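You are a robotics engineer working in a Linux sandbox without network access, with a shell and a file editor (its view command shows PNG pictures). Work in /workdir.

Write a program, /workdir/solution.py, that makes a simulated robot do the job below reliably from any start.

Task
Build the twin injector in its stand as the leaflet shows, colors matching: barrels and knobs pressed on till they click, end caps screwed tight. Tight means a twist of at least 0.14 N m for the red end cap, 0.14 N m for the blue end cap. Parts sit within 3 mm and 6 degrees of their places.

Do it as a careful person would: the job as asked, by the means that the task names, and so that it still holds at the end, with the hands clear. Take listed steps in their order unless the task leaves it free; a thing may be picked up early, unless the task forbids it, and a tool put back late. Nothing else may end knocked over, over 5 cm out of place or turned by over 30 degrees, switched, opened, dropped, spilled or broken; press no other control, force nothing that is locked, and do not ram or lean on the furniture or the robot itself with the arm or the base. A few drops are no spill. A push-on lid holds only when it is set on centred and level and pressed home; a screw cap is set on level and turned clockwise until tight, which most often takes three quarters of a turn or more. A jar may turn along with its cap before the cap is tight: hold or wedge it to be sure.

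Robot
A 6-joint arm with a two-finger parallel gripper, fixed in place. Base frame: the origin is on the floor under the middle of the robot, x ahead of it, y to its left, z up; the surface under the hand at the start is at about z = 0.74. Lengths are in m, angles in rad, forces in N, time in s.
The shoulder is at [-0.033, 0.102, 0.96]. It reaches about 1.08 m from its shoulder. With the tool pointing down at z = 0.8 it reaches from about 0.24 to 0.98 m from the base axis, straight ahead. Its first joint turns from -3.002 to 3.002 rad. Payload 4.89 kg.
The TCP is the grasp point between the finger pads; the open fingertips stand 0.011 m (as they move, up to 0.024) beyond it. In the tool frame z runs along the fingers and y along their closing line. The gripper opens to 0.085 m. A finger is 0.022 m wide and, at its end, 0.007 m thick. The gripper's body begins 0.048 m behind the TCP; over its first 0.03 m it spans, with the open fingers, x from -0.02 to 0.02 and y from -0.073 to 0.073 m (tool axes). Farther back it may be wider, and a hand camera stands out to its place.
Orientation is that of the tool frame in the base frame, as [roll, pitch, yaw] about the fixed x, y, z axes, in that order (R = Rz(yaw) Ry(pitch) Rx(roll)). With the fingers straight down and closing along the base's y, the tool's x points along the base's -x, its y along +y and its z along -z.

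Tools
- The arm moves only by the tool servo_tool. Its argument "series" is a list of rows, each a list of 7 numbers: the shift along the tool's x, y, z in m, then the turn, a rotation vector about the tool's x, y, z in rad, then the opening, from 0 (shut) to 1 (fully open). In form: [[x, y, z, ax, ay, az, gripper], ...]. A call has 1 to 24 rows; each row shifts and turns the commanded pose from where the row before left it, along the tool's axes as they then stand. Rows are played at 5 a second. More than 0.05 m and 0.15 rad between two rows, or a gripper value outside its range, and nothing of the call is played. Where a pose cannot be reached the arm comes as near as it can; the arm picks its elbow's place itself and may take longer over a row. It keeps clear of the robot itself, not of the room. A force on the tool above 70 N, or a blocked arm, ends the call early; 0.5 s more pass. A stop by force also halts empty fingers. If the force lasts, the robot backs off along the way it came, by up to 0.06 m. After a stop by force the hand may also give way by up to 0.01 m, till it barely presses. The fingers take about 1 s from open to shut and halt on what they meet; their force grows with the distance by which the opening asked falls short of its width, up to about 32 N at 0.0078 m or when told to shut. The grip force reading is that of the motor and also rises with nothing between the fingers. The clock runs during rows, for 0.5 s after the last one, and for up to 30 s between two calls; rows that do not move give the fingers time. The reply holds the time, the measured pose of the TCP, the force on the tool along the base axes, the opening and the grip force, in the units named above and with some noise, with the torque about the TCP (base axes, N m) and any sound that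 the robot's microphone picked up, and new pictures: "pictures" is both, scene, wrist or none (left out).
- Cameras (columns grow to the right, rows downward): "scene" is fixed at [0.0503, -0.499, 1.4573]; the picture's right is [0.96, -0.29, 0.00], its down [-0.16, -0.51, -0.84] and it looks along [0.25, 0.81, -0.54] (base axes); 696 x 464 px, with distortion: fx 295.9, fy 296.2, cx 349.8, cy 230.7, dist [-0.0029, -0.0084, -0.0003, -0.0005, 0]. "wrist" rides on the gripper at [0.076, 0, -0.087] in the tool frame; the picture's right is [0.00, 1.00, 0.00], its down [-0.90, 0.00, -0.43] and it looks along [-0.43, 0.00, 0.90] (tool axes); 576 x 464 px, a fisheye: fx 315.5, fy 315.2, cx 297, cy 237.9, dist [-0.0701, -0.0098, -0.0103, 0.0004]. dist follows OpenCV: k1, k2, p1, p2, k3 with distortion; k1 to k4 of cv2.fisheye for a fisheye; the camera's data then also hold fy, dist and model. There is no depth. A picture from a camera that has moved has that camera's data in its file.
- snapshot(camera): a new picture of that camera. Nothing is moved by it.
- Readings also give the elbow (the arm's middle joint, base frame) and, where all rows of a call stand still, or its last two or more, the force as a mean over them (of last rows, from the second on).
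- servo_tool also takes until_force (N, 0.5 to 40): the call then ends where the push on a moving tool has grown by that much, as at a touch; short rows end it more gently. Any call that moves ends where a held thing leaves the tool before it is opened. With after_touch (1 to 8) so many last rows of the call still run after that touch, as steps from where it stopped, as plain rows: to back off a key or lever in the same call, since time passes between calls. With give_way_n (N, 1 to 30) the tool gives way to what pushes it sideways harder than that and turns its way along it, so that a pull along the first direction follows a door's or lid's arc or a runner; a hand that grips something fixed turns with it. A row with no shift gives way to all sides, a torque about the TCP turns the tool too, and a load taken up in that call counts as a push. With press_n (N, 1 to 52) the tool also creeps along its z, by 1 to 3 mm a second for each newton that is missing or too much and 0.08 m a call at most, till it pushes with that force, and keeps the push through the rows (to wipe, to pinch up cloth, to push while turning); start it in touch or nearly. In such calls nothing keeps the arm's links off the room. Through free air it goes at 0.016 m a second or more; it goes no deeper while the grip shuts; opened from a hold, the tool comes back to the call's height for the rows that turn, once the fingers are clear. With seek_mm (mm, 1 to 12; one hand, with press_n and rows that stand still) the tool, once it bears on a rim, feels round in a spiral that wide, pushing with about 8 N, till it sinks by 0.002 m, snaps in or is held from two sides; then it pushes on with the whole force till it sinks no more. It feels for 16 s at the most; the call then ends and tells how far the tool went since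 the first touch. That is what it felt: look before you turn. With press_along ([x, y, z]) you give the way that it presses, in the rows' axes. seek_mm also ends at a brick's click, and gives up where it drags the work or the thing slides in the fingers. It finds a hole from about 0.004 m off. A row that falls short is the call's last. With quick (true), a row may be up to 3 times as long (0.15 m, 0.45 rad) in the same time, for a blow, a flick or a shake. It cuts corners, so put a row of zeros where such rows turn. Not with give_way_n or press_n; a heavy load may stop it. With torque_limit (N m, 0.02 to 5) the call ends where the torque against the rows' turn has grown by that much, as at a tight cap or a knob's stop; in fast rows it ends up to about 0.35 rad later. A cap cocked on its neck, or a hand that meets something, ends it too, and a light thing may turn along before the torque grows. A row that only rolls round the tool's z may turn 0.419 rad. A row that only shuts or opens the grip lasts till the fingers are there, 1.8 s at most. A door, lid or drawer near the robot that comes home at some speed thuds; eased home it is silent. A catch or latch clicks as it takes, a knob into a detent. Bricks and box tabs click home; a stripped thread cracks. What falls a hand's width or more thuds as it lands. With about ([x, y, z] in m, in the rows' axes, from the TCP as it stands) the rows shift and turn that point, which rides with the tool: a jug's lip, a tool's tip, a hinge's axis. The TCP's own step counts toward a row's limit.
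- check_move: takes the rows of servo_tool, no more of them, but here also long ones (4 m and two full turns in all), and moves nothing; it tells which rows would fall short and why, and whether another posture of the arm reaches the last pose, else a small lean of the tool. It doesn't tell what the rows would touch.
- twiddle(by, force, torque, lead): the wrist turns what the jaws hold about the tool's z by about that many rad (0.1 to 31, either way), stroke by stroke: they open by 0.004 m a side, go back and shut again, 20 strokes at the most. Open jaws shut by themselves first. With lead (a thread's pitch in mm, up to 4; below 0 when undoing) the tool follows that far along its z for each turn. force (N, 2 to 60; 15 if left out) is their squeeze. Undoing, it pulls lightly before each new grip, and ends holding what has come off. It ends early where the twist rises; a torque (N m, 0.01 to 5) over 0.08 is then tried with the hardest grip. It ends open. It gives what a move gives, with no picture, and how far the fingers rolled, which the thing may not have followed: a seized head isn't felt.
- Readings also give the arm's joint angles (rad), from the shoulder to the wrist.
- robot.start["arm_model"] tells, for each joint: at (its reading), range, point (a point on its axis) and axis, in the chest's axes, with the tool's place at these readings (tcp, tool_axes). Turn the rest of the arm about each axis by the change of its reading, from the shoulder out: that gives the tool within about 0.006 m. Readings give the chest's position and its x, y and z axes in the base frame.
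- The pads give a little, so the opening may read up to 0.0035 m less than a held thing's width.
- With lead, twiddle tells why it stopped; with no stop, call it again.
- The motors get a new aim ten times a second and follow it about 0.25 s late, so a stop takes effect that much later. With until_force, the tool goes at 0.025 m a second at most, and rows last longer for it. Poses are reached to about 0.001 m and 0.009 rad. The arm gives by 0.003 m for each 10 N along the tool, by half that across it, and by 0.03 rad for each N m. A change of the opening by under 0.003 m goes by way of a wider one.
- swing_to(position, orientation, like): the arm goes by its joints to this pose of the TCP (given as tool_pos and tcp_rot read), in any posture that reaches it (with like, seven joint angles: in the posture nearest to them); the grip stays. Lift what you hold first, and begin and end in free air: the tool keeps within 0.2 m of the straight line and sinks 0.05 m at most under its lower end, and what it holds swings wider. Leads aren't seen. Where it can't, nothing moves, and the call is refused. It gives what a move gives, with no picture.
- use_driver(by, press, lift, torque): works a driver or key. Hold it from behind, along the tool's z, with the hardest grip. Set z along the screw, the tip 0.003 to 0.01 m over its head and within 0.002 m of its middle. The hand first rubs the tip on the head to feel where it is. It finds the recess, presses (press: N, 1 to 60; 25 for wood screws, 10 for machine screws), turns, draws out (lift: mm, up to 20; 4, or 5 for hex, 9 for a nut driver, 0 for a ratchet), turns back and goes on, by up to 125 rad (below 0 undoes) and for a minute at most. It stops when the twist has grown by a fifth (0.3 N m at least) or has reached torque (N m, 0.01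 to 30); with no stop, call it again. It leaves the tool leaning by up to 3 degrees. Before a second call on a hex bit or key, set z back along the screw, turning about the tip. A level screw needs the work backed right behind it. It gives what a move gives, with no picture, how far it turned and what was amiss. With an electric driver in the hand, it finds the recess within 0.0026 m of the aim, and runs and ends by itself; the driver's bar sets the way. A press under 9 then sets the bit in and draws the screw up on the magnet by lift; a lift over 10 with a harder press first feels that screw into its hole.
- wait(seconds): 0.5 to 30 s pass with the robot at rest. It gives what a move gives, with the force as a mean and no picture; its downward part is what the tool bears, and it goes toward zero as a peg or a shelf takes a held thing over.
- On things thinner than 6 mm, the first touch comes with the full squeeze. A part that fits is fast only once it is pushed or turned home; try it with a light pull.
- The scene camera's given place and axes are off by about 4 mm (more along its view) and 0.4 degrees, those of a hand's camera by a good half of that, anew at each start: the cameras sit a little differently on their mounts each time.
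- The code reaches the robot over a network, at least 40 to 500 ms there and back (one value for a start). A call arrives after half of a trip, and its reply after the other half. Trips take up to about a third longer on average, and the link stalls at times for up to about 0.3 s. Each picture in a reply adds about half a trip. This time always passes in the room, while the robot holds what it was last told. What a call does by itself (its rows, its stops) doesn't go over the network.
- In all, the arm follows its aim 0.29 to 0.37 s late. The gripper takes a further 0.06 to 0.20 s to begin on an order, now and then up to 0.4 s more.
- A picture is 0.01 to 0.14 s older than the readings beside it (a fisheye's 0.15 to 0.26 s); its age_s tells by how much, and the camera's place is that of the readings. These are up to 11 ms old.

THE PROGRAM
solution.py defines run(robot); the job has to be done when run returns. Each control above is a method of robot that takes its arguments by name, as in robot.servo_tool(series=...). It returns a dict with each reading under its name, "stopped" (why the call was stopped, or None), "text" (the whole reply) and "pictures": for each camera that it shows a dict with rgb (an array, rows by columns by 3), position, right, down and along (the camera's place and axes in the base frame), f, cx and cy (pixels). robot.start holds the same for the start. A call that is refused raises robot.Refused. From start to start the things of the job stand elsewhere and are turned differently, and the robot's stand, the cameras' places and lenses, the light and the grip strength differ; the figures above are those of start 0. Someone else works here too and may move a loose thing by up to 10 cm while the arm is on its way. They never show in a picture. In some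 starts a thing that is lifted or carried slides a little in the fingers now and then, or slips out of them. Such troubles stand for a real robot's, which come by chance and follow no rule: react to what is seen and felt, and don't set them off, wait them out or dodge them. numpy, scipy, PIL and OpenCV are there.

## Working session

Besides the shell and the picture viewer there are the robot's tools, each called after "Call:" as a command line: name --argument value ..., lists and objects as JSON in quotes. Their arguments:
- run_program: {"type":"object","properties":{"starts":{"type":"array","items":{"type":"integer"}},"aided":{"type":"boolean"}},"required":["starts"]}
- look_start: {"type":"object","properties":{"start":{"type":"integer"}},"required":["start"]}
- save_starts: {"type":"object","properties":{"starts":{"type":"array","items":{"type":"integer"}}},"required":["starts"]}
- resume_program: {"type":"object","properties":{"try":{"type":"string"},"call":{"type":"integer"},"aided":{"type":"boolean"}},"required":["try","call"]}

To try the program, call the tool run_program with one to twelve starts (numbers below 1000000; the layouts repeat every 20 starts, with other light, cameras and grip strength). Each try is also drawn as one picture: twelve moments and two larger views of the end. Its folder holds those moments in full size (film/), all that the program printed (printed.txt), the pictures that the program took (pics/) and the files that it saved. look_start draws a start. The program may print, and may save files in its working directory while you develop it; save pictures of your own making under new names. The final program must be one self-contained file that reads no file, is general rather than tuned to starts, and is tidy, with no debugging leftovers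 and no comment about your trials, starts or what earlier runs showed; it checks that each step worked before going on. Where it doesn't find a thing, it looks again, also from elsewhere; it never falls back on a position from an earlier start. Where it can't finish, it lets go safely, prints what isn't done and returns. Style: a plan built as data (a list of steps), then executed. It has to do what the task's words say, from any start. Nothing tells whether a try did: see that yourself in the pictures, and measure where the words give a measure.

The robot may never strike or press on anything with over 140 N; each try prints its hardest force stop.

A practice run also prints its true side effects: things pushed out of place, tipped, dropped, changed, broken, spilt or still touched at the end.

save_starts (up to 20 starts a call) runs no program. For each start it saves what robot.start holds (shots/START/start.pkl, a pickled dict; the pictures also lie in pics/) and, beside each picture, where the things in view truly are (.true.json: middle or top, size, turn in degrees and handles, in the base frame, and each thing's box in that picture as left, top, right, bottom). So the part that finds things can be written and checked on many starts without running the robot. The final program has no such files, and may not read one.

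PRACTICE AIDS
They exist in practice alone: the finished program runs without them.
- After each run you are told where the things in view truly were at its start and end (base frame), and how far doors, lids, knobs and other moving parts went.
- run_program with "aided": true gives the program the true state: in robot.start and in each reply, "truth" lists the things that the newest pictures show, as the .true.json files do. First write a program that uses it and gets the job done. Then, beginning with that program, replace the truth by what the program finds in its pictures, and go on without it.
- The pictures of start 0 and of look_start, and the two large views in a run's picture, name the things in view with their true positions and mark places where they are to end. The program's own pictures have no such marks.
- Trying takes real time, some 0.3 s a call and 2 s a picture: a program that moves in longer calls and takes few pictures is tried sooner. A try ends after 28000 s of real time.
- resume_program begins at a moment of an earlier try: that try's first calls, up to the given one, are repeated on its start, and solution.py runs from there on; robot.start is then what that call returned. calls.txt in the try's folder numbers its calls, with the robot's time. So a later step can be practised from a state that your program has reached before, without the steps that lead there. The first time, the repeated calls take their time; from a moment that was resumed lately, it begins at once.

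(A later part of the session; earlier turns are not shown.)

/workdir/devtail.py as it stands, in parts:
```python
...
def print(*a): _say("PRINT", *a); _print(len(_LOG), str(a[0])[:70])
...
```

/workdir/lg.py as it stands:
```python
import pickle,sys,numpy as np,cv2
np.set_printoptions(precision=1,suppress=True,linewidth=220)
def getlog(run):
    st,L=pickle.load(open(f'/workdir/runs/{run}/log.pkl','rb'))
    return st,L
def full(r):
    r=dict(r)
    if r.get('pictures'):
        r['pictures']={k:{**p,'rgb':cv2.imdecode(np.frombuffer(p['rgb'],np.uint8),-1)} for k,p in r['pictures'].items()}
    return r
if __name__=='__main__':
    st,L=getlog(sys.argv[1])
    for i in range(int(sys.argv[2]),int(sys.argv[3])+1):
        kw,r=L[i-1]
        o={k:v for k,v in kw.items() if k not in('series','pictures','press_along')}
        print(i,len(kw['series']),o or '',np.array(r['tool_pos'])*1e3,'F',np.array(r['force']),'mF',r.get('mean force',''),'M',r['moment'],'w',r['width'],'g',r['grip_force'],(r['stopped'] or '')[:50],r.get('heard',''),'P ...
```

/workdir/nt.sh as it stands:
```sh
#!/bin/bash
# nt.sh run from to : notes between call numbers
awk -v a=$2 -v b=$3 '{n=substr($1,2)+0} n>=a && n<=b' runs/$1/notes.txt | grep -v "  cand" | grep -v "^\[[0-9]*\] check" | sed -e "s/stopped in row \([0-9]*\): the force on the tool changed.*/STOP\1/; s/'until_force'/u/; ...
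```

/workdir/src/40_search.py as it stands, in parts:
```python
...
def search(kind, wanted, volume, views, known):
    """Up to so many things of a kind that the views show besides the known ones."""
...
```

Call:
run_program --starts '[0,1,4,5,7,8,9,10,12,13,14,17]' --aided true

```text
start 0: the program ran to its end; ended at 796 s after 357 calls; force stops 0; side effects: none; picture: runs/020_start0/film.png
truly, at the start (base frame, m): injector stand middle [0.618, 0.187, 0.766], turned 142.0 degrees; blending block middle [0.241, 0.337, 0.765], turned -171.0 degrees; plunger middle [0.846, 0.159, 0.817], turned 102.0 degrees; plunger middle [0.908, 0.054, 0.817], turned 169.0 degrees; gold yoke middle [0.703, 0.027, 0.746], turned 141.0 degrees; red barrel middle [0.608, 0.45, 0.799], turned -167.0 degrees; red end cap middle [0.453, 0.122, 0.749], turned 127.0 degrees; push-on knob middle [0.57, 0.03, 0.752], turned 2.0 degrees; blue barrel middle [0.511, 0.294, 0.799], turned 113.0 degrees; blue end cap middle [0.735, 0.29, 0.749], turned -102.0 degrees; push-on knob middle [0.871, -0.004, 0.752], turned -118.0 degrees; barrel board middle [0.352, 0.377, 0.751], turned -50.0 degrees
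truly, at the end (base frame, m): injector stand middle [0.618, 0.187, 0.766], turned 141.0 degrees; blending block middle [0.618, 0.187, 0.784], turned 141.0 degrees; gold yoke middle [0.618, 0.188, 0.955], turned 142.0 degrees; red barrel middle [0.646, 0.165, 0.853], turned 95.0 degrees; red end cap middle [0.646, 0.165, 0.91], turned 59.0 degrees; push-on knob middle [0.589, 0.21, 0.973], turned -27.0 degrees; blue barrel middle [0.59, 0.21, 0.854], turned 55.0 degrees; blue end cap middle [0.59, 0.21, 0.91], turned -139.0 degrees; push-on knob middle [0.646, 0.165, 0.973], turned -146.0 degrees; leaflet middle [0.836, 0.44, 0.873], turned -47.0 degrees; barrel board middle [0.352, 0.377, 0.751], turned -50.0 degrees
357 The injector is built.
calls 357 cpu 103 grip 32.7

start 1: the program ran to its end; ended at 1276 s after 494 calls; force stops 0; side effects: none; picture: runs/020_start1/film.png
truly, at the start (base frame, m): injector stand middle [0.627, 0.111, 0.766], turned -180.0 degrees; blending block middle [0.295, 0.288, 0.765], turned -138.0 degrees; plunger middle [0.751, -0.159, 0.817], turned -161.0 degrees; plunger middle [0.618, 0.377, 0.817], turned -146.0 degrees; gold yoke middle [0.898, 0.03, 0.746], turned -9.0 degrees; red barrel middle [0.729, 0.281, 0.799], turned 27.0 degrees; red end cap middle [0.615, -0.089, 0.749], turned 170.0 degrees; push-on knob middle [0.762, -0.027, 0.752], turned 37.0 degrees; blue barrel middle [0.554, 0.443, 0.799], turned -101.0 degrees; blue end cap middle [0.781, -0.224, 0.749], turned 45.0 degrees; push-on knob middle [0.868, -0.142, 0.752], turned -174.0 degrees; barrel board middle [0.385, 0.362, 0.751], turned -47.0 degrees; leaflet middle [0.818, 0.44, 0.873], turned -44.0 degrees
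truly, at the end (base frame, m): injector stand middle [0.627, 0.111, 0.766], turned -180.0 degrees; blending block middle [0.627, 0.111, 0.784], turned 180.0 degrees; plunger middle [0.663, 0.112, 0.891], turned -172.0 degrees; plunger middle [0.591, 0.111, 0.892], turned 36.0 degrees; gold yoke middle [0.627, 0.111, 0.955], turned 1.0 degrees; red barrel middle [0.663, 0.111, 0.853], turned -14.0 degrees; red end cap middle [0.663, 0.111, 0.91], turned 154.0 degrees; push-on knob middle [0.591, 0.111, 0.973], turned 46.0 degrees; blue barrel middle [0.591, 0.111, 0.854], turned -159.0 degrees; blue end cap middle [0.591, 0.111, 0.91], turned 48.0 degrees; push-on knob middle [0.663, 0.112, 0.973], turned -154.0 degrees; barrel board middle [0.385, 0.362, 0.751], turned -47.0 degrees; leaflet middle [0.818, 0.44, 0.873], turned -44.0 degrees
72 blue barrel: the blue barrel is not as it was seen
117 plunger on the red side: the part has left the fingers
156 plunger on the blue side: the fingers did not get round the plunger
190 plunger on the blue side: the part has left the fingers
211 plunger on the blue side: the plunger is not as it was seen
324 blue cap: the blue cap is not as it was seen
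465 knob on the blue side: the knob is not as it was seen
494 The injector is built.
calls 494 cpu 180 grip 29.8

start 4: the program ran to its end; ended at 1495 s after 234 calls; force stops 0; side effects: none; picture: runs/020_start4/film.png
truly, at the start (base frame, m): injector stand middle [0.658, 0.195, 0.766], turned -52.0 degrees; blending block middle [0.592, 0.367, 0.762], turned 122.0 degrees; plunger middle [0.653, 0.345, 0.817], turned 35.0 degrees; plunger middle [0.741, 0.287, 0.817], turned 175.0 degrees; gold yoke middle [0.872, 0.209, 0.746], turned -72.0 degrees; red barrel middle [0.752, 0.074, 0.799], turned -168.0 degrees; red end cap middle [0.52, 0.144, 0.749], turned -32.0 degrees; push-on knob middle [1.047, -0.05, 0.752], turned 26.0 degrees; blue barrel middle [0.515, 0.578, 0.799], turned 113.0 degrees; blue end cap middle [0.673, -0.01, 0.749], turned -64.0 degrees; push-on knob middle [0.882, 0.075, 0.752], turned 26.0 degrees
truly, at the end (base frame, m): injector stand middle [0.658, 0.195, 0.766], turned -52.0 degrees; blending block middle [0.32, 0.54, 0.799], turned 140.0 degrees; plunger middle [0.653, 0.345, 0.817], turned 35.0 degrees; plunger middle [0.741, 0.287, 0.817], turned 175.0 degrees; gold yoke middle [0.872, 0.209, 0.746], turned -72.0 degrees; red barrel middle [0.752, 0.074, 0.799], turned -168.0 degrees; red end cap middle [0.52, 0.144, 0.749], turned -32.0 degrees; push-on knob middle [1.047, -0.05, 0.752], turned 26.0 degrees; blue barrel middle [0.515, 0.578, 0.799], turned 113.0 degrees; blue end cap middle [0.673, -0.01, 0.749], turned -64.0 degrees; push-on knob middle [0.882, 0.075, 0.752], turned 26.0 degrees; barrel board middle [0.455, 0.318, 0.751], turned -55.0 degrees; leaflet middle [0.91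, 0.396, 0.873], turned -42.0 degrees
49 block: the block is not in reach
89 block: the block is not as it was seen
152 block: the block is not as it was seen
231 Giving up: the block is not in sight
234 Not done: block, red barrel, blue barrel, plunger on the red side, plu
calls 234 cpu 764 grip 24.1

start 5: the program ran to its end; ended at 754 s after 301 calls; force stops 0; side effects: none; picture: runs/020_start5/film.png
truly, at the start (base frame, m): injector stand middle [0.551, 0.054, 0.766], turned 145.0 degrees; blending block middle [0.489, 0.391, 0.764], turned -27.0 degrees; plunger middle [0.761, 0.107, 0.817], turned -52.0 degrees; plunger middle [0.694, -0.218, 0.817], turned 42.0 degrees; gold yoke middle [0.827, -0.098, 0.746], turned -105.0 degrees; red barrel middle [0.631, 0.139, 0.799], turned 156.0 degrees; red end cap middle [0.728, 0.018, 0.749], turned -101.0 degrees; push-on knob middle [1.002, 0.054, 0.752], turned -96.0 degrees; blue barrel middle [0.693, 0.174, 0.799], turned 51.0 degrees; blue end cap middle [0.603, -0.125, 0.749], turned -137.0 degrees; push-on knob middle [0.681, 0.09, 0.752], turned -38.0 degrees
truly, at the end (base frame, m): injector stand middle [0.551, 0.054, 0.766], turned 145.0 degrees; blending block middle [0.552, 0.054, 0.784], turned 145.0 degrees; plunger middle [0.523, 0.075, 0.892], turned -77.0 degrees; plunger middle [0.582, 0.034, 0.892], turned 27.0 degrees; gold yoke middle [0.552, 0.054, 0.955], turned -35.0 degrees; red barrel middle [0.581, 0.034, 0.854], turned 110.0 degrees; red end cap middle [0.582, 0.034, 0.91], turned -136.0 degrees; push-on knob middle [0.582, 0.034, 0.973], turned -131.0 degrees; blue barrel middle [0.522, 0.075, 0.854], turned 24.0 degrees; blue end cap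 middle [0.522, 0.075, 0.91], turned -133.0 degrees; push-on knob middle [0.523, 0.075, 0.973], turned -72.0 degrees; barrel board middle [0.396, 0.283, 0.751], turned -45.0 degrees; leaflet middle [0.809, 0.342, 0.873], turned -44.0 degrees
301 The injector is built.
calls 301 cpu 109 grip 38.6

start 7: the program ran to its end; ended at 3011 s after 751 calls; force stops 0; side effects: ti barrel1 is still touched; picture: runs/020_start7/film.png
truly, at the start (base frame, m): injector stand middle [0.604, 0.393, 0.766], turned -141.0 degrees; blending block middle [0.361, 0.46, 0.766], turned -45.0 degrees; plunger middle [0.673, 0.144, 0.817], turned -8.0 degrees; plunger middle [0.824, -0.091, 0.817], turned -161.0 degrees; gold yoke middle [0.898, -0.013, 0.746], turned 42.0 degrees; red barrel middle [0.302, 0.677, 0.759], turned -132.0 degrees; red end cap middle [0.804, 0.308, 0.749], turned 21.0 degrees; push-on knob middle [0.623, 0.228, 0.752], turned 91.0 degrees; blue barrel middle [0.271, 0.412, 0.799], turned -146.0 degrees; blue end cap middle [0.767, 0.113, 0.749], turned 24.0 degrees; push-on knob middle [0.836, 0.24, 0.752], turned 99.0 degrees
truly, at the end (base frame, m): injector stand middle [0.604, 0.393, 0.766], turned -141.0 degrees; blending block middle [0.582, 0.382, 0.785], turned -142.0 degrees; plunger middle [0.673, 0.144, 0.817], turned -8.0 degrees; plunger middle [0.824, -0.091, 0.817], turned -161.0 degrees; gold yoke middle [0.898, -0.013, 0.746], turned 42.0 degrees; red barrel middle [0.64, 0.409, 0.831], turned 154.0 degrees; red end cap middle [0.804, 0.308, 0.749], turned 21.0 degrees; push-on knob middle [0.623, 0.228, 0.752], turned 91.0 degrees; blue barrel middle [0.671, 0.322, 0.992], turned -63.0 degrees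; blue end cap middle [0.767, 0.113, 0.749], turned 24.0 degrees; push-on knob middle [0.836, 0.24, 0.752], turned 99.0 degrees; leaflet middle [0.788, 0.594, 0.873], turned -49.0 degrees; barrel board middle [0.396, 0.495, 0.751], turned -45.0 degrees
94 red barrel: the red barrel is not seen in its place
124 blue barrel: the blue barrel cannot be set in as it is held
157 blue barrel: the blue barrel cannot be set in as it is held
266 blue barrel: the blue barrel cannot be set in as it is held
314 blue barrel: the blue barrel cannot be set in as it is held
368 blue barrel: the blue barrel cannot be set in as it is held
409 blue barrel: the blue barrel cannot be set in as it is held
448 blue barrel: the blue barrel cannot be set in as it is held
502 blue barrel: the blue barrel cannot be set in as it is held
552 blue barrel: the blue barrel cannot be set in as it is held
606 blue barrel: the blue barrel cannot be set in as it is held
643 blue barrel: the blue barrel cannot be set in as it is held
697 blue barrel: the blue barrel cannot be set in as it is held
751 blue barrel: the blue barrel cannot be set in as it is held
^^^^^^
  File "solution.py", line 1875, in servo_tool
    if len(_LOG) > _MOST: raise RuntimeError("call budget")
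                          ^^^^^^^^^^^^^^^^^^^^^^^^^^^^^^^^^
RuntimeError: call budget

calls 751 cpu 709 grip 36.6

start 8: the program ran to its end; ended at 719 s after 312 calls; force stops 0; side effects: none; picture: runs/020_start8/film.png
truly, at the start (base frame, m): injector stand middle [0.593, 0.106, 0.766], turned -131.0 degrees; blending block middle [0.506, 0.457, 0.764], turned -125.0 degrees; plunger middle [0.848, -0.266, 0.817], turned 77.0 degrees; plunger middle [0.818, -0.032, 0.817], turned -178.0 degrees; gold yoke middle [0.822, 0.107, 0.746], turned 106.0 degrees; red barrel middle [0.652, 0.362, 0.799], turned 73.0 degrees; red end cap middle [0.958, 0.0, 0.749], turned -73.0 degrees; push-on knob middle [0.759, -0.192, 0.752], turned 5.0 degrees; blue barrel middle [0.416, 0.109, 0.799], turned -129.0 degrees; blue end cap middle [0.787, -0.105, 0.749], turned -9.0 degrees; push-on knob middle [0.664, -0.059, 0.752], turned -54.0 degrees; barrel board middle [0.467, 0.283, 0.751], turned -45.0 degrees
truly, at the end (base frame, m): injector stand middle [0.593, 0.106, 0.766], turned -131.0 degrees; blending block middle [0.594, 0.106, 0.784], turned -131.0 degrees; plunger middle [0.571, 0.079, 0.892], turned 154.0 degrees; gold yoke middle [0.594, 0.106, 0.955], turned -131.0 degrees; red barrel middle [0.618, 0.134, 0.854], turned 21.0 degrees; red end cap middle [0.618, 0.133, 0.91], turned -93.0 degrees; push-on knob middle [0.571, 0.079, 0.973], turned 85.0 degrees; blue barrel middle [0.57, 0.079, 0.854], turned -57.0 degrees; blue end cap middle [0.57, 0.079, 0.91], turned -28.0 degrees; push-on knob middle [0.618, 0.133, 0.973], turned 15.0 degrees; barrel board middle [0.467, 0.283, 0.751], turned -45.0 degrees
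312 The injector is built.
calls 312 cpu 82 grip 34.3

start 9: the program ran to its end; ended at 803 s after 360 calls; force stops 0; side effects: none; picture: runs/020_start9/film.png
truly, at the start (base frame, m): injector stand middle [0.743, 0.075, 0.766], turned 110.0 degrees; blending block middle [0.672, 0.324, 0.764], turned -45.0 degrees; plunger middle [0.605, -0.074, 0.817], turned 162.0 degrees; plunger middle [0.772, -0.21, 0.817], turned -61.0 degrees; gold yoke middle [0.728, -0.109, 0.746], turned -32.0 degrees; red barrel middle [0.574, 0.133, 0.799], turned 29.0 degrees; red end cap middle [0.902, -0.002, 0.749], turned -66.0 degrees; push-on knob middle [0.942, -0.16, 0.752], turned 117.0 degrees; blue barrel middle [0.472, 0.09, 0.799], turned 175.0 degrees; blue end cap middle [0.842, -0.312, 0.749], turned -77.0 degrees; push-on knob middle [0.881, -0.086, 0.752], turned 152.0 degrees; barrel board middle [0.467, 0.283, 0.751], turned -45.0 degrees
truly, at the end (base frame, m): injector stand middle [0.743, 0.075, 0.766], turned 110.0 degrees; blending block middle [0.743, 0.074, 0.784], turned 109.0 degrees; plunger middle [0.755, 0.04, 0.891], turned 151.0 degrees; plunger middle [0.731, 0.108, 0.892], turned -53.0 degrees; gold yoke middle [0.743, 0.075, 0.955], turned -71.0 degrees; red barrel middle [0.755, 0.04, 0.853], turned -4.0 degrees; red end cap middle [0.755, 0.04, 0.91], turned -87.0 degrees; push-on knob middle [0.755, 0.04, 0.973], turned 67.0 degrees; blue barrel middle [0.731, 0.108, 0.854], turned 120.0 degrees; blue end cap middle [0.731, 0.108, 0.91], turned -80.0 degrees; push-on knob middle [0.731, 0.108, 0.973], turned 101.0 degrees; leaflet middle [0.959, 0.3, 0.873], turned -44.0 degrees; barrel board middle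 [0.467, 0.283, 0.751], turned -45.0 degrees
330 knob on the blue side: the knob is not as it was seen
360 The injector is built.
calls 360 cpu 98 grip 27.5

start 10: the program ran to its end; ended at 1634 s after 499 calls; force stops 0; side effects: none; picture: runs/020_start10/film.png
truly, at the start (base frame, m): injector stand middle [0.621, 0.195, 0.766], turned -142.0 degrees; blending block middle [0.696, 0.347, 0.764], turned -75.0 degrees; plunger middle [0.763, 0.278, 0.817], turned -147.0 degrees; plunger middle [0.724, 0.044, 0.817], turned -166.0 degrees; gold yoke middle [0.954, -0.172, 0.746], turned 152.0 degrees; red barrel middle [0.496, 0.131, 0.799], turned -178.0 degrees; red end cap middle [0.858, -0.039, 0.749], turned -11.0 degrees; push-on knob middle [0.819, -0.089, 0.752], turned 45.0 degrees; blue barrel middle [0.352, 0.292, 0.799], turned -136.0 degrees; blue end cap middle [0.988, -0.087, 0.749], turned -163.0 degrees; push-on knob middle [0.716, -0.033, 0.752], turned -87.0 degrees; barrel board middle [0.467, 0.354, 0.751], turned -45.0 degrees
truly, at the end (base frame, m): injector stand middle [0.621, 0.195, 0.766], turned -142.0 degrees; blending block middle [0.691, 0.143, 0.762], turned -131.0 degrees; plunger middle [0.764, 0.279, 0.817], turned -148.0 degrees; plunger middle [0.724, 0.044, 0.817], turned -166.0 degrees; gold yoke middle [0.954, -0.172, 0.746], turned 152.0 degrees; red barrel middle [0.733, 0.263, 0.759], turned -135.0 degrees; red end cap middle [0.858, -0.039, 0.749], turned -11.0 degrees; push-on knob middle [0.819, -0.089, 0.752], turned 45.0 degrees; blue barrel middle [0.352, 0.292, 0.799], turned -136.0 degrees; push-on knob middle [0.716, -0.033, 0.752], turned -87.0 degrees; leaflet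 middle [0.946, 0.394, 0.873], turned -54.0 degrees; barrel board middle [0.467, 0.354, 0.751], turned -45.0 degrees
99 red barrel: the red barrel does not go in
154 red barrel: the red barrel cannot be set in as it is held
219 red barrel: the red barrel cannot be set in as it is held
295 red barrel: the red barrel does not go in
362 red barrel: the red barrel cannot be set in as it is held
389 red barrel: the part has left the fingers
399 red barrel: something near the red barrel is not as it was seen
410 red barrel: something near the red barrel is not as it was seen
420 red barrel: something near the red barrel is not as it was seen
431 red barrel: something near the red barrel is not as it was seen
453 red barrel: something near the red barrel is not as it was seen
473 red barrel: something near the red barrel is not as it was seen
485 red barrel: the fingers did not get round the red barrel
496 red barrel: something near the red barrel is not as it was seen
496 Giving up: the red barrel could not be built in
499 Not done: red barrel, blue barrel, plunger on the red side, plunger on
calls 499 cpu 321 grip 27.7

start 12: the program ran to its end; ended at 795 s after 199 calls; force stops 0; side effects: ti barrel1 on the floor; picture: runs/020_start12/film.png
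truly, at the start (base frame, m): injector stand middle [0.772, 0.248, 0.766], turned 11.0 degrees; blending block middle [0.598, 0.571, 0.765], turned 93.0 degrees; plunger middle [0.959, 0.061, 0.817], turned -6.0 degrees; plunger middle [0.828, 0.062, 0.817], turned -86.0 degrees; gold yoke middle [0.902, 0.164, 0.746], turned 36.0 degrees; red barrel middle [0.585, 0.124, 0.799], turned -41.0 degrees; red end cap middle [0.679, 0.075, 0.749], turned -48.0 degrees; push-on knob middle [0.987, 0.15, 0.752], turned 76.0 degrees; blue barrel middle [0.42, 0.28, 0.799], turned 19.0 degrees; blue end cap middle [0.914, -0.002, 0.749], turned 151.0 degrees; push-on knob middle [0.986, -0.061, 0.752], turned -102.0 degrees; barrel board middle [0.597, 0.43, 0.751], turned -14.0 degrees
truly, at the end (base frame, m): injector stand middle [0.772, 0.248, 0.766], turned 11.0 degrees; blending block middle [0.835, 0.259, 0.805], turned 9.0 degrees; plunger middle [0.959, 0.061, 0.817], turned -6.0 degrees; plunger middle [0.828, 0.062, 0.817], turned -86.0 degrees; gold yoke middle [0.902, 0.164, 0.746], turned 36.0 degrees; red barrel middle [0.762, 0.247, 0.835], turned -40.0 degrees; red end cap middle [0.679, 0.075, 0.749], turned -48.0 degrees; push-on knob middle [0.987, 0.15, 0.752], turned 76.0 degrees; blue barrel middle [0.331, 0.189, 0.019], turned -58.0 degrees; blue end cap middle [0.914, -0.002, 0.749], turned 151.0 degrees; push-on knob middle [0.986, -0.061, 0.752], turned -102.0 degrees; leaflet middle [0.932, 0.482, 0.873], turned -45.0 degrees; barrel board middle [0.597, 0.43, 0.751], turned -14.0 degrees
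101 blue barrel: the blue barrel cannot be set in as it is held
134 blue barrel: the part has left the fingers
196 Giving up: the blue barrel is not in sight
199 Not done: blue barrel, plunger on the red side, plunger on the blue si
calls 199 cpu 230 grip 33.7

start 13: the program ran to its end; ended at 834 s after 372 calls; force stops 0; side effects: none; picture: runs/020_start13/film.png
truly, at the start (base frame, m): injector stand middle [0.67, -0.245, 0.766], turned -120.0 degrees; blending block middle [0.429, -0.105, 0.764], turned -177.0 degrees; plunger middle [0.521, -0.271, 0.817], turned -42.0 degrees; plunger middle [0.682, -0.4, 0.817], turned 138.0 degrees; gold yoke middle [0.619, -0.586, 0.746], turned 90.0 degrees; red barrel middle [0.626, 0.147, 0.799], turned 62.0 degrees; red end cap middle [0.452, -0.209, 0.749], turned -167.0 degrees; push-on knob middle [0.547, -0.345, 0.752], turned 82.0 degrees; blue barrel middle [0.383, 0.073, 0.799], turned 151.0 degrees; blue end cap middle [0.522, -0.463, 0.749], turned -12.0 degrees; push-on knob middle [0.592, -0.713, 0.752], turned -6.0 degrees; barrel board middle [0.53, 0.02, 0.751], turned -90.0 degrees
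truly, at the end (base frame, m): injector stand middle [0.67, -0.245, 0.766], turned -120.0 degrees; blending block middle [0.67, -0.245, 0.784], turned -120.0 degrees; gold yoke middle [0.671, -0.246, 0.955], turned 60.0 degrees; red barrel middle [0.689, -0.214, 0.853], turned 0.0 degrees; red end cap middle [0.689, -0.214, 0.91], turned 152.0 degrees; push-on knob middle [0.689, -0.214, 0.973], turned 12.0 degrees; blue barrel middle [0.652, -0.277, 0.854], turned 54.0 degrees; blue end cap middle [0.652, -0.277, 0.91], turned -37.0 degrees; push-on knob middle [0.652, -0.277, 0.973], turned -68.0 degrees; leaflet middle [0.9, -0.262, 0.873], turned -92.0 degrees; barrel board middle [0.53, 0.02, 0.751], turned -90.0 degrees
75 blue barrel: the blue barrel is not as it was seen
339 knob on the blue side: the knob is not as it was seen
372 The injector is built.
calls 372 cpu 89 grip 42.6

start 14: the program ran to its end; ended at 858 s after 333 calls; force stops 0; side effects: none; picture: runs/020_start14/film.png
truly, at the start (base frame, m): injector stand middle [0.607, 0.198, 0.766], turned 31.0 degrees; blending block middle [0.212, 0.293, 0.765], turned 45.0 degrees; plunger middle [0.72, -0.17, 0.817], turned -42.0 degrees; plunger middle [0.868, 0.14, 0.817], turned -43.0 degrees; gold yoke middle [0.543, -0.035, 0.746], turned -171.0 degrees; red barrel middle [0.426, 0.163, 0.799], turned -10.0 degrees; red end cap middle [0.612, -0.11, 0.749], turned -1.0 degrees; push-on knob middle [0.666, -0.189, 0.752], turned -64.0 degrees; blue barrel middle [0.524, 0.387, 0.799], turned 64.0 degrees; blue end cap middle [0.503, 0.085, 0.749], turned 139.0 degrees; push-on knob middle [0.719, 0.105, 0.752], turned 140.0 degrees; barrel board middle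 [0.345, 0.337, 0.751], turned -32.0 degrees; leaflet middle [0.742, 0.398, 0.873], turned -43.0 degrees
truly, at the end (base frame, m): injector stand middle [0.607, 0.198, 0.766], turned 31.0 degrees; blending block middle [0.608, 0.198, 0.784], turned 31.0 degrees; plunger middle [0.638, 0.217, 0.892], turned -27.0 degrees; plunger middle [0.577, 0.18, 0.892], turned -60.0 degrees; gold yoke middle [0.608, 0.198, 0.955], turned -149.0 degrees; red barrel middle [0.577, 0.18, 0.854], turned -26.0 degrees; red end cap middle [0.577, 0.18, 0.91], turned 7.0 degrees; push-on knob middle [0.577, 0.179, 0.973], turned -1.0 degrees; blue barrel middle [0.638, 0.217, 0.854], turned 17.0 degrees; blue end cap middle [0.638, 0.217, 0.91], turned 135.0 degrees; push-on knob middle [0.638, 0.217, 0.973], turned 171.0 degrees; leaflet middle [0.742, 0.398, 0.873], turned -43.0 degrees; barrel board middle [0.345, 0.337, 0.751], turned -32.0 degrees
135 red cap: the red cap is not as it was seen
333 The injector is built.
calls 333 cpu 99 grip 24.6

start 17: the program ran to its end; ended at 718 s after 330 calls; force stops 0; side effects: none; picture: runs/020_start17/film.png
truly, at the start (base frame, m): injector stand middle [0.621, -0.052, 0.766], turned 134.0 degrees; blending block middle [0.531, 0.367, 0.764], turned -171.0 degrees; plunger middle [0.677, -0.182, 0.817], turned -41.0 degrees; plunger middle [0.769, 0.065, 0.817], turned 76.0 degrees; gold yoke middle [0.49, 0.081, 0.746], turned -145.0 degrees; red barrel middle [0.638, 0.277, 0.799], turned 178.0 degrees; red end cap middle [0.741, -0.008, 0.749], turned -15.0 degrees; push-on knob middle [0.748, -0.179, 0.752], turned -109.0 degrees; blue barrel middle [0.452, 0.182, 0.799], turned 21.0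 degrees; blue end cap middle [0.777, -0.073, 0.749], turned -136.0 degrees; push-on knob middle [0.809, 0.134, 0.752], turned 62.0 degrees; barrel board middle [0.361, 0.318, 0.751], turned -45.0 degrees
truly, at the end (base frame, m): injector stand middle [0.621, -0.052, 0.766], turned 134.0 degrees; blending block middle [0.621, -0.051, 0.784], turned 134.0 degrees; gold yoke middle [0.621, -0.051, 0.955], turned 134.0 degrees; red barrel middle [0.646, -0.077, 0.853], turned 122.0 degrees; red end cap middle [0.646, -0.077, 0.91], turned -48.0 degrees; push-on knob middle [0.595, -0.026, 0.973], turned -125.0 degrees; blue barrel middle [0.596, -0.025, 0.854], turned -31.0 degrees; blue end cap middle [0.596, -0.025, 0.91], turned -157.0 degrees; push-on knob middle [0.646, -0.078, 0.973], turned 17.0 degrees
330 The injector is built.
calls 330 cpu 103 grip 34.5
```

```bash
cd /workdir; cat > tr.py <<'E'
# tr.py RUN from to names... : truth changes of named things
import lg,sys,numpy as np
st,L=lg.getlog(sys.argv[1]); last={}
for i in range(int(sys.argv[2]),min(len(L),int(sys.argv[3]))+1):
    r=L[i-1][1]; out=[]
    for t in r.get('truth',[]) if r.get('pictures') else []:
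        if any(n in t['name'] for n in sys.argv[4:]):
            v=(t['name'][:8],tuple(round(c*1e3) for c in t['centre']),t['yaw'],t['tilt'])
            if v not in last: out.append(f"{v[0]}{v[1]} y{v[2]:.0f} t{v[3]}")
            last[v]=1
    if out: print(i,' | '.join(out))
E
./nt.sh 020_start10 24 100 135 | grep -v found | head -70; python3 tr.py 020_start10 20 100 block "red barrel" stand
```

```text
[25] target block s0.64 n426 d[-0.1  0.1  0. ] r[ 0.  -0.   1.5]
[27] load block s0.80/0.64 n424 d[ 0.1  0.4 -0.2] r[-0.  0. -0.]
[27] stand s0.71 n395 d[0.2 0.2 0. ] r[-0.   0.  -7.2] [621.  194.8 740. ] t0.0 y-142.3
[31] 5 {u: 4} [620.4 194.9 811.2] F [ 0.2 -0.1 -4.6] Mz -0.03 w 0.0442 STOP5
[32] 8 {p: 5.0} [621.1 194.9 805.4] F [ 3.9  1.2 -2.4] Mz 0.11 w 0.0442   
[33] 2 {u: 4} [621.1 194.8 802. ] F [ 2.5  0.6 -3.6] Mz 0.07 w 0.0442 STOP2
[34] 8 {p: 5.0} [621.  194.8 800.9] F [ 0.2 -0.5  0.1] Mz -0.03 w 0.0442   
[34] sink -0.2
[36] stand s0.90 n445 d[0.2 0.1 0. ] r[-0.  -0.   9.2] [621.2 195.  740. ] t0.0 y-141.8
[36] built block s0.94 n516 d[-0.2  0.1 -0.6] r[-0.4  0.3 -7.9]
[36] == transfer red barrel final (0, 0, 91) h0.0 c0.0 from [496.7 130.6 840.3] t180.0 y180.0 to [649.5 217.2 894.3] t180.0 y-171.8 54 
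[38] target red barrel s0.96 n190 d[-0.4  0.4  0. ] r[ 0.   0.  -0.1]
[40] 18 {u: 6} [495.5 131.2 842.6] F [0.2 0.6 0.3] Mz -0.03 w 0.0543   
[45] target red barrel s0.75 n176 d[0.3 0.3 0. ] r[-0.  0. -0.]
[47] load red barrel s0.60/0.75 n180 d[-0.   0.4 -0.1] r[ 0. -0.  0.]
[47] stand s0.83 n742 d[ 0.  -0.4  0. ] r[-0.  -0.  -3.5] [621.2 194.6 740. ] t0.0 y-142.0
[53] 3 {u: 4} [649.6 216.5 908.8] F [ 1.3  0.1 -3.9] Mz 0.0 w 0.0371 STOP3
[54] 8 {p: 5.0} [649.6 216.7 905.9] F [-0.2 -0.4  4.1] Mz -0.01 w 0.0371   
[58] 2 {u: 4} [649.4 216.7 905.7] F [0.8 0.  0.9] Mz 0.01 w 0.0371 STOP2
[59] 8 {p: 5.0} [649.1 216.6 905.7] F [1.1 0.9 3.6] Mz -0.01 w 0.0371   
[59] sink 11.0
[61] load red barrel s0.30/0.75 n172 d[-0.   0.1 -0. ] r[ 0.  0. -0.]
[61] slid red barrel s0.68 n195 d[ 5.2  1.2 -6.6] r[  8.9 -57.4  -0.1]
[61] stand s0.40 n743 d[ 0.1 -0.1  0. ] r[ 0.  -0.   2.2] [621.4 194.5 740. ] t0.0 y-141.9
[62] load red barrel s0.60/0.68 n201 d[-0.1  0.3 -0.4] r[ 0. -0. -0.]
[62] stand s0.41 n716 d[0.1 0.  0. ] r[-0.  -0.  -0.1] [621.5 194.5 740. ] t0.0 y-141.9
[65] 3 {u: 4} [650.5 217.6 907.6] F [ 0.2  0.8 -1.3] Mz 0.01 w 0.0367   
[66] 8 {p: 5.0} [650.8 217.8 891.5] F [ 0.3 -0.3 -1.1] Mz -0.01 w 0.0367   
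[66] sink -9.89
[68] load red barrel s0.32/0.68 n197 d[-0.2  0.5 -0.7] r[ 0. -0.  0.]
[68] slid red barrel s0.85 n168 d[ 6.   0.9 -0.2] r[  8.6 -64.9   0.1]
[68] stand s0.44 n733 d[-0.1  0.8  0. ] r[-0.   0.  -0.1] [621.4 195.3 740. ] t0.0 y-141.9
[69] load red barrel s0.83/0.85 n165 d[ 0.  -0.  -0.1] r[-0. -0. -0.]
[69] stand s0.44 n747 d[-0.1  0.   0. ] r[0.  0.  0.1] [621.3 195.3 740. ] t0.0 y-141.9
[73] 3 {u: 4} [653.4 217.7 908.8] F [ 0.7  0.8 -1.4] Mz 0.01 w 0.0367   
[74] 8 {p: 5.0} [653.5 217.5 893.4] F [-0.1 -0.2 -1.6] Mz 0.02 w 0.0367   
[74] sink -8.31
[76] load red barrel s0.84/0.85 n168 d[ 0.  -0.1 -0. ] r[-0. -0. -0.]
[76] stand s0.44 n747 d[-0.2 -0.1  0. ] r[-0.   0.  -0.6] [621.1 195.2 740. ] t0.0 y-141.9
[82] 3 {u: 4} [649.7 217.1 908.7] F [-0.3  0.8 -0.7] Mz -0.02 w 0.0367   
[83] 8 {p: 5.0} [650.1 217.6 893.5] F [ 0.1 -0.2 -0.8] Mz 0.02 w 0.0367   
[83] sink -8.21
[85] load red barrel s0.84/0.85 n166 d[-0.2 -0.2 -0.3] r[-0.  0.  0.]
[85] stand s0.44 n749 d[-0.   0.1  0. ] r[-0.  -0.   0.6] [621.1 195.3 740. ] t0.0 y-141.9
[88] 3 {u: 4} [651.4 219.7 909.2] F [-0.3 -0.6 -1.5] Mz 0.0 w 0.0367   
[89] 8 {p: 5.0} [651.8 219.8 893.8] F [-0.3 -0.5 -2. ] Mz 0.0 w 0.0367   
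[89] sink -7.91
[91] load red barrel s0.83/0.85 n168 d[ 0.1 -0.1  0. ] r[-0. -0. -0.]
[91] stand s0.43 n750 d[0.1 0.  0. ] r[ 0.   0.  -0.1] [621.2 195.3 740. ] t0.0 y-141.9
[97] 3 {u: 4} [651.6 216.  908.7] F [ 0.3 -0.4 -1.3] Mz -0.03 w 0.0367   
[98] 8 {p: 5.0} [652.1 215.3 894. ] F [ 0.5 -0.2 -0.6] Mz -0.02 w 0.0367   
[98] sink -7.71
[99] PRINT red barrel: the red barrel does not go in
25 injector(621, 195, 766) y-142 t0 | blending(696, 347, 764) y-75 t0 | red barr(496, 131, 799) y-178 t0
27 blending(732, 149, 826) y-142 t0
36 blending(621, 195, 784) y-142 t0
45 red barr(496, 131, 800) y-178 t0
47 red barr(688, 124, 888) y-172 t1
61 blending(670, 106, 801) y-142 t15 | red barr(689, 125, 887) y-172 t3
62 blending(666, 105, 808) y-142 t13 | red barr(688, 124, 893) y-172 t1
68 blending(691, 143, 762) y-131 t90 | red barr(716, 281, 894) y-172 t4
69 red barr(713, 281, 894) y-172 t0
76 red barr(712, 282, 893) y-172 t0
85 red barr(713, 281, 891) y-172 t0
91 red barr(713, 283, 894) y-172 t0
```

```bash
cd /workdir; cat > sinks.py <<'E'
import sys,glob,re,collections
D=collections.defaultdict(list)
for f in sorted(glob.glob(f'runs/{sys.argv[1]}_*/notes.txt')):
    part=None; s=f.split('start')[1].split('/')[0]
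    for l in open(f):
        m=re.search(r'== transfer (?:red |blue )?(\w+)',l)
        if m: part=m.group(1); D[part].append(f'{s}:')
        m=re.search(r'\] sink (\S+)',l)
        if m: D[part][-1]+=f'{float(m.group(1)):.1f},'
for k,v in D.items(): print(k,' '.join(x for x in v if not x.endswith(':')))
E
python3 sinks.py 020; ./nt.sh 020_start12 45 103 135 | grep -v found | head -50; python3 tr.py 020_start12 45 103 block "barrel" stand
```

```text
block 0:6.6,-0.3, 1:-0.9, 10:-0.2, 12:-0.9, 13:3.5, 14:0.2, 17:11.5,0.4, 5:0.2, 7:5.2, 8:-0.2, 9:10.6,-0.3,
barrel 0:9.4, 0:8.7, 1:8.9, 1:6.1, 10:11.0,-9.9,-8.3,-8.2,-7.9,-7.7, 10:-8.3,-9.1, 10:-9.8,-8.2,-8.5,-8.9, 10:-8.9,-8.0,-8.3,-7.8,-7.9,-8.6, 10:-8.0,-8.6,-8.1,-8.3, 12:9.0, 12:11.2, 13:7.0, 13:6.1, 14:9.1, 14:9.0, 17:6.9, 17:6.3, 5:9.1, 5:6.4, 7:8.2, 7:16.2, 8:9.1, 8:8.5, 9:6.9, 9:9.0,
plunger 0:0.2, 0:0.0, 1:0.4, 1:0.3, 13:-0.2, 13:0.1, 14:-0.3, 14:0.1, 17:0.2, 17:-0.2, 5:0.0, 5:0.1, 8:0.0, 8:5.7, 8:0.1, 9:0.1, 9:-0.1,
cap 0:4.7, 0:4.0, 1:4.1, 1:6.5, 13:4.6, 13:4.5, 14:4.2, 14:4.5, 17:4.2, 17:4.3, 5:4.5, 5:4.0, 8:-1.3, 8:4.6, 9:4.3, 9:5.3,
yoke 0:0.3, 1:0.1, 13:-0.1, 14:0.2, 17:-0.1, 5:0.1, 8:0.1, 9:0.1,
knob 0:0.5, 0:0.3, 1:0.5, 1:0.3, 13:0.4, 13:0.4, 14:0.2, 14:0.2, 17:0.5, 17:0.3, 5:0.4, 5:0.2, 8:0.3, 8:0.4, 9:0.5, 9:0.4,
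[46] 18 {u: 6} [583.8 123.7 841.4] F [ 0.4  0.6 -0.3] Mz 0.0 w 0.0542   
[48] target red barrel s0.75 n199 d[0.4 0.2 0. ] r[-0.  0. -0.]
[50] load red barrel s0.72/0.75 n204 d[ 0.  -0.2 -0.4] r[-0. -0. -0.]
[50] stand s0.79 n690 d[-0.2 -0.6  0. ] r[-0.  0.  1.] [770.8 247.1 740. ] t0.0 y11.1
[55] 3 {u: 4} [736.  240.6 903. ] F [ 1.4  0.6 -2.5] Mz 0.02 w 0.0379 STOP3
[56] 8 {p: 5.0} [736.3 240.7 902.5] F [-1.  -0.6  3.9] Mz 0.01 w 0.0379   
[59] 8 {p: 5.0} [735.8 240.7 902.5] F [ 0.3 -1.2  3.9] Mz 0.01 w 0.0379   
[59] sink 9.0
[60] 8 {p: 9.0} [736.2 240.7 899. ] F [-1.8 -1.   6.9] Mz -0.01 w 0.0379   
[61] 8 {p: 13.4} [736.1 240.6 897.8] F [-0.2 -0.5 12.2] Mz -0.01 w 0.0379   
[62] 8 {p: 17.8} [736.2 240.9 893.5] F [-1.  -0.6 15.3] Mz -0.01 w 0.0379  snap 
[67] stand s0.89 n440 d[0.1 0.1 0. ] r[ 0.  -0.  -2.4] [771.  247.2 740. ] t0.0 y11.0
[67] built red barrel s0.74 n206 d[0.4 0.4 0.7] r[-1.   0.4  0. ]
[67] == transfer blue barrel final (0, 0, 91) h0.0 c0.0 from [419.1 278.9 840.3] t180.0 y-160.0 to [806.3 254.1 894.3] t180.0 y-169.0 5
[68] target blue barrel s0.82 n193 d[-0.3  0.   0. ] r[-0.  -0.  -0.1]
[70] 18 {u: 6} [419.5 279.  841. ] F [-0.2 -0.2  0.3] Mz 0.0 w 0.0544   
[75] target blue barrel s0.50 n196 d[-0.1  0.5  0. ] r[-0. -0. -0.]
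[77] load blue barrel s0.46/0.50 n192 d[ 0.   0.1 -0. ] r[ 0. -0. -0.]
[77] stand s0.60 n839 d[-0.3  0.7  0. ] r[ 0.  -0.  -0.6] [770.7 247.9 740. ] t0.0 y11.0
[81] 3 {u: 4} [806.  254.9 906.7] F [-0.3  0.2 -4.1] Mz 0.04 w 0.0372 STOP3
[82] 8 {p: 5.0} [806.7 255.  904.6] F [-1.1 -0.1  4.8] Mz 0.03 w 0.0372   
[86] 2 {u: 4} [806.1 254.8 904.5] F [ 0.7 -0.6  0.1] Mz -0.04 w 0.0372 STOP2
[87] 8 {p: 5.0} [806.2 254.8 904.5] F [0.2 0.  5.3] Mz -0.01 w 0.0372   
[87] sink 11.2
[89] load blue barrel s0.00/0.50 n187 d[-0.  0. -0.] r[ 0. -0.  0.]
[89] slid blue barrel s0.36 n124 d[22.5  4.1 -9. ] r[  47.3 -250.4    0.4]
[89] stand s0.24 n794 d[ 0.5 -0.7  0. ] r[ 0.  -0.   0.6] [771.2 247.2 740. ] t0.0 y11.0
[93] load blue barrel s0.34/0.36 n121 d[-0.1  0.  -0.2] r[ 0. -0.  0.]
[93] stand s0.34 n870 d[0.3 0.1 0. ] r[-0.   0.  -1.2] [771.4 247.1 740. ] t0.0 y11.0
[97] load blue barrel s0.24/0.36 n119 d[-0.1 -0.1 -0.4] r[ 0. -0. -0.]
[97] slid blue barrel s0.57 n103 d[8.2 1.8 1.1] r[ 17.5 -90.9  -0.1]
[97] stand s0.34 n863 d[ 0.2 -0.3  0. ] r[ 0.   0.  -2.2] [771.5 247.4 740. ] t0.0 y11.0
[101] load blue barrel s0.16/0.57 n102 d[-0.2  0.2 -0.5] r[-0. -0.  0.]
[101] slid blue barrel s0.69 n109 d[-3.3  1.7 -3.3] r[20.3 36.5 -0.1]
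[101] stand s0.42 n956 d[0.4 0.2 0. ] r[-0.  -0.  -0.4] [771.2 247.3 740. ] t0.0 y11.1
[101] PRINT blue barrel: the blue barrel cannot be set in as it is held
48 injector(772, 248, 766) y11 t0 | blending(771, 248, 784) y11 t0 | red barr(585, 124, 800) y-41 t0 | blue bar(420, 280, 799) y19 t0 | barrel b(597, 430, 751) y-14 t0
50 red barr(774, 149, 892) y-30 t0
67 blending(772, 248, 784) y11 t0 | red barr(737, 241, 854) y-30 t1
75 blue bar(420, 280, 800) y19 t0
77 blue bar(770, 346, 886) y11 t0
89 blending(835, 259, 805) y9 t40 | red barr(762, 247, 835) y-40 t42 | blue bar(779, 349, 888) y11 t24
90 blue bar(753, 330, 995) y-78 t32
91 blue bar(750, 230, 995) y-10 t2
92 blue bar(727, 175, 995) y59 t32
93 blue bar(812, 154, 898) y11 t9
94 blue bar(702, 297, 994) y-35 t30
95 blue bar(733, 239, 994) y33 t4
96 blue bar(789, 164, 991) y102 t28
97 blue bar(809, 155, 895) y11 t5
98 blue bar(734, 324, 988) y-64 t28
99 blue bar(736, 231, 991) y5 t7
100 blue bar(747, 167, 989) y74 t28
101 blue bar(805, 154, 890) y-29 t3
```

```bash
cd /workdir; ./nt.sh 020_start7 62 106 135 | head -40; python3 tr.py 020_start7 62 125 block "red barrel" stand
```

```text
[63] 9 {u: 3} [ 59.8 695.6 839.5] F [ 1.2  1.1 -0.4] Mz -0.01 w 0.0375 STOP7
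[66] found red barrel [ 60.2 701.  740.1] t0.4 y80.0
[66] == transfer red barrel final (0, 0, 91) h0.0 c0.0 from [ 59.7 698.8 840.4] t179.6 y-101.4 to [630.9 415.7 894.3] t180.0 y-150.5 54
[67] target red barrel s0.91 n172 d[0.  0.3 0. ] r[-0.  -0.  -3.7]
[69] 18 {u: 6} [ 59.3 698.4 842.3] F [ 0.2  0.1 -0.7] Mz -0.02 w 0.0539   
[74] target red barrel s0.88 n165 d[-0.1 -0.1  0. ] r[ 0.   0.  -0.9]
[76] load red barrel s0.84/0.88 n169 d[-0.3  0.2 -0.3] r[-0.  0. -0.]
[76] stand s0.68 n743 d[-0.  -0.2  0. ] r[-0.  -0.  -1.2] [603.1 392.6 740. ] t0.0 y-140.6
[81] 3 {u: 4} [631.2 415.5 904.5] F [ 0.4  1.  -3.9] Mz 0.01 w 0.0376 STOP3
[82] 8 {p: 5.0} [631.4 415.6 902.4] F [0.9 0.6 4.6] Mz -0.01 w 0.0376   
[85] 8 {p: 5.0} [631.5 415.2 901.8] F [0.7 0.9 5. ] Mz 0.01 w 0.0376   
[85] sink 8.17
[86] 8 {p: 9.0} [631.5 414.9 901.6] F [0.4 1.8 5.9] Mz 0.03 w 0.0376   
[87] 8 {p: 13.4} [631.8 415.  900.8] F [-0.3  1.9 12. ] Mz -0.01 w 0.0376   
[88] 8 {p: 17.8} [632.5 415.2 899.1] F [ 0.8  2.7 15. ] Mz 0.02 w 0.0376   
[89] 8 {p: 22.200000000000003} [633.  415.2 891.1] F [ 3.1  3.6 16.4] Mz 0.14 w 0.0376  snap 
[94] stand s0.67 n639 d[-2.6 -1.6  0. ] r[-0.  -0.   0.5] [600.5 391.  740. ] t0.0 y-140.5
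[94] built red barrel s0.39 n200 d[-0.3  0.3  8.9] r[-0.3 -0.4  0. ]
[94] PRINT red barrel: the red barrel is not seen in its place
[101] built red barrel s0.48 n531 d[1.5 0.5 1.3] r[-1.2  2.7 -0. ]
[101] found red barrel [632.6 416.  795.3] t0.2 y-140.5
[101] == transfer blue barrel final (0, 0, 91) h0.0 c0.0 from [270.6 412.3 840.3] t180.0 y-130.0 to [575.6 369.8 894.3] t180.0 y-160.5 
[103] target blue barrel s0.88 n177 d[-1.  -0.2  0. ] r[ 0.   0.  -0.1]
[105] 18 {u: 6} [270.2 412.1 841.4] F [-0.5  0.6 -0.7] Mz -0.03 w 0.0541   
66 injector(604, 393, 766) y-141 t0 | blending(602, 391, 790) y-141 t6 | red barr(61, 700, 799) y-146 t0
74 red barr(60, 700, 800) y-146 t0
76 red barr(593, 503, 889) y166 t1
94 blending(599, 389, 790) y-141 t6 | red barr(631, 414, 856) y162 t4
```

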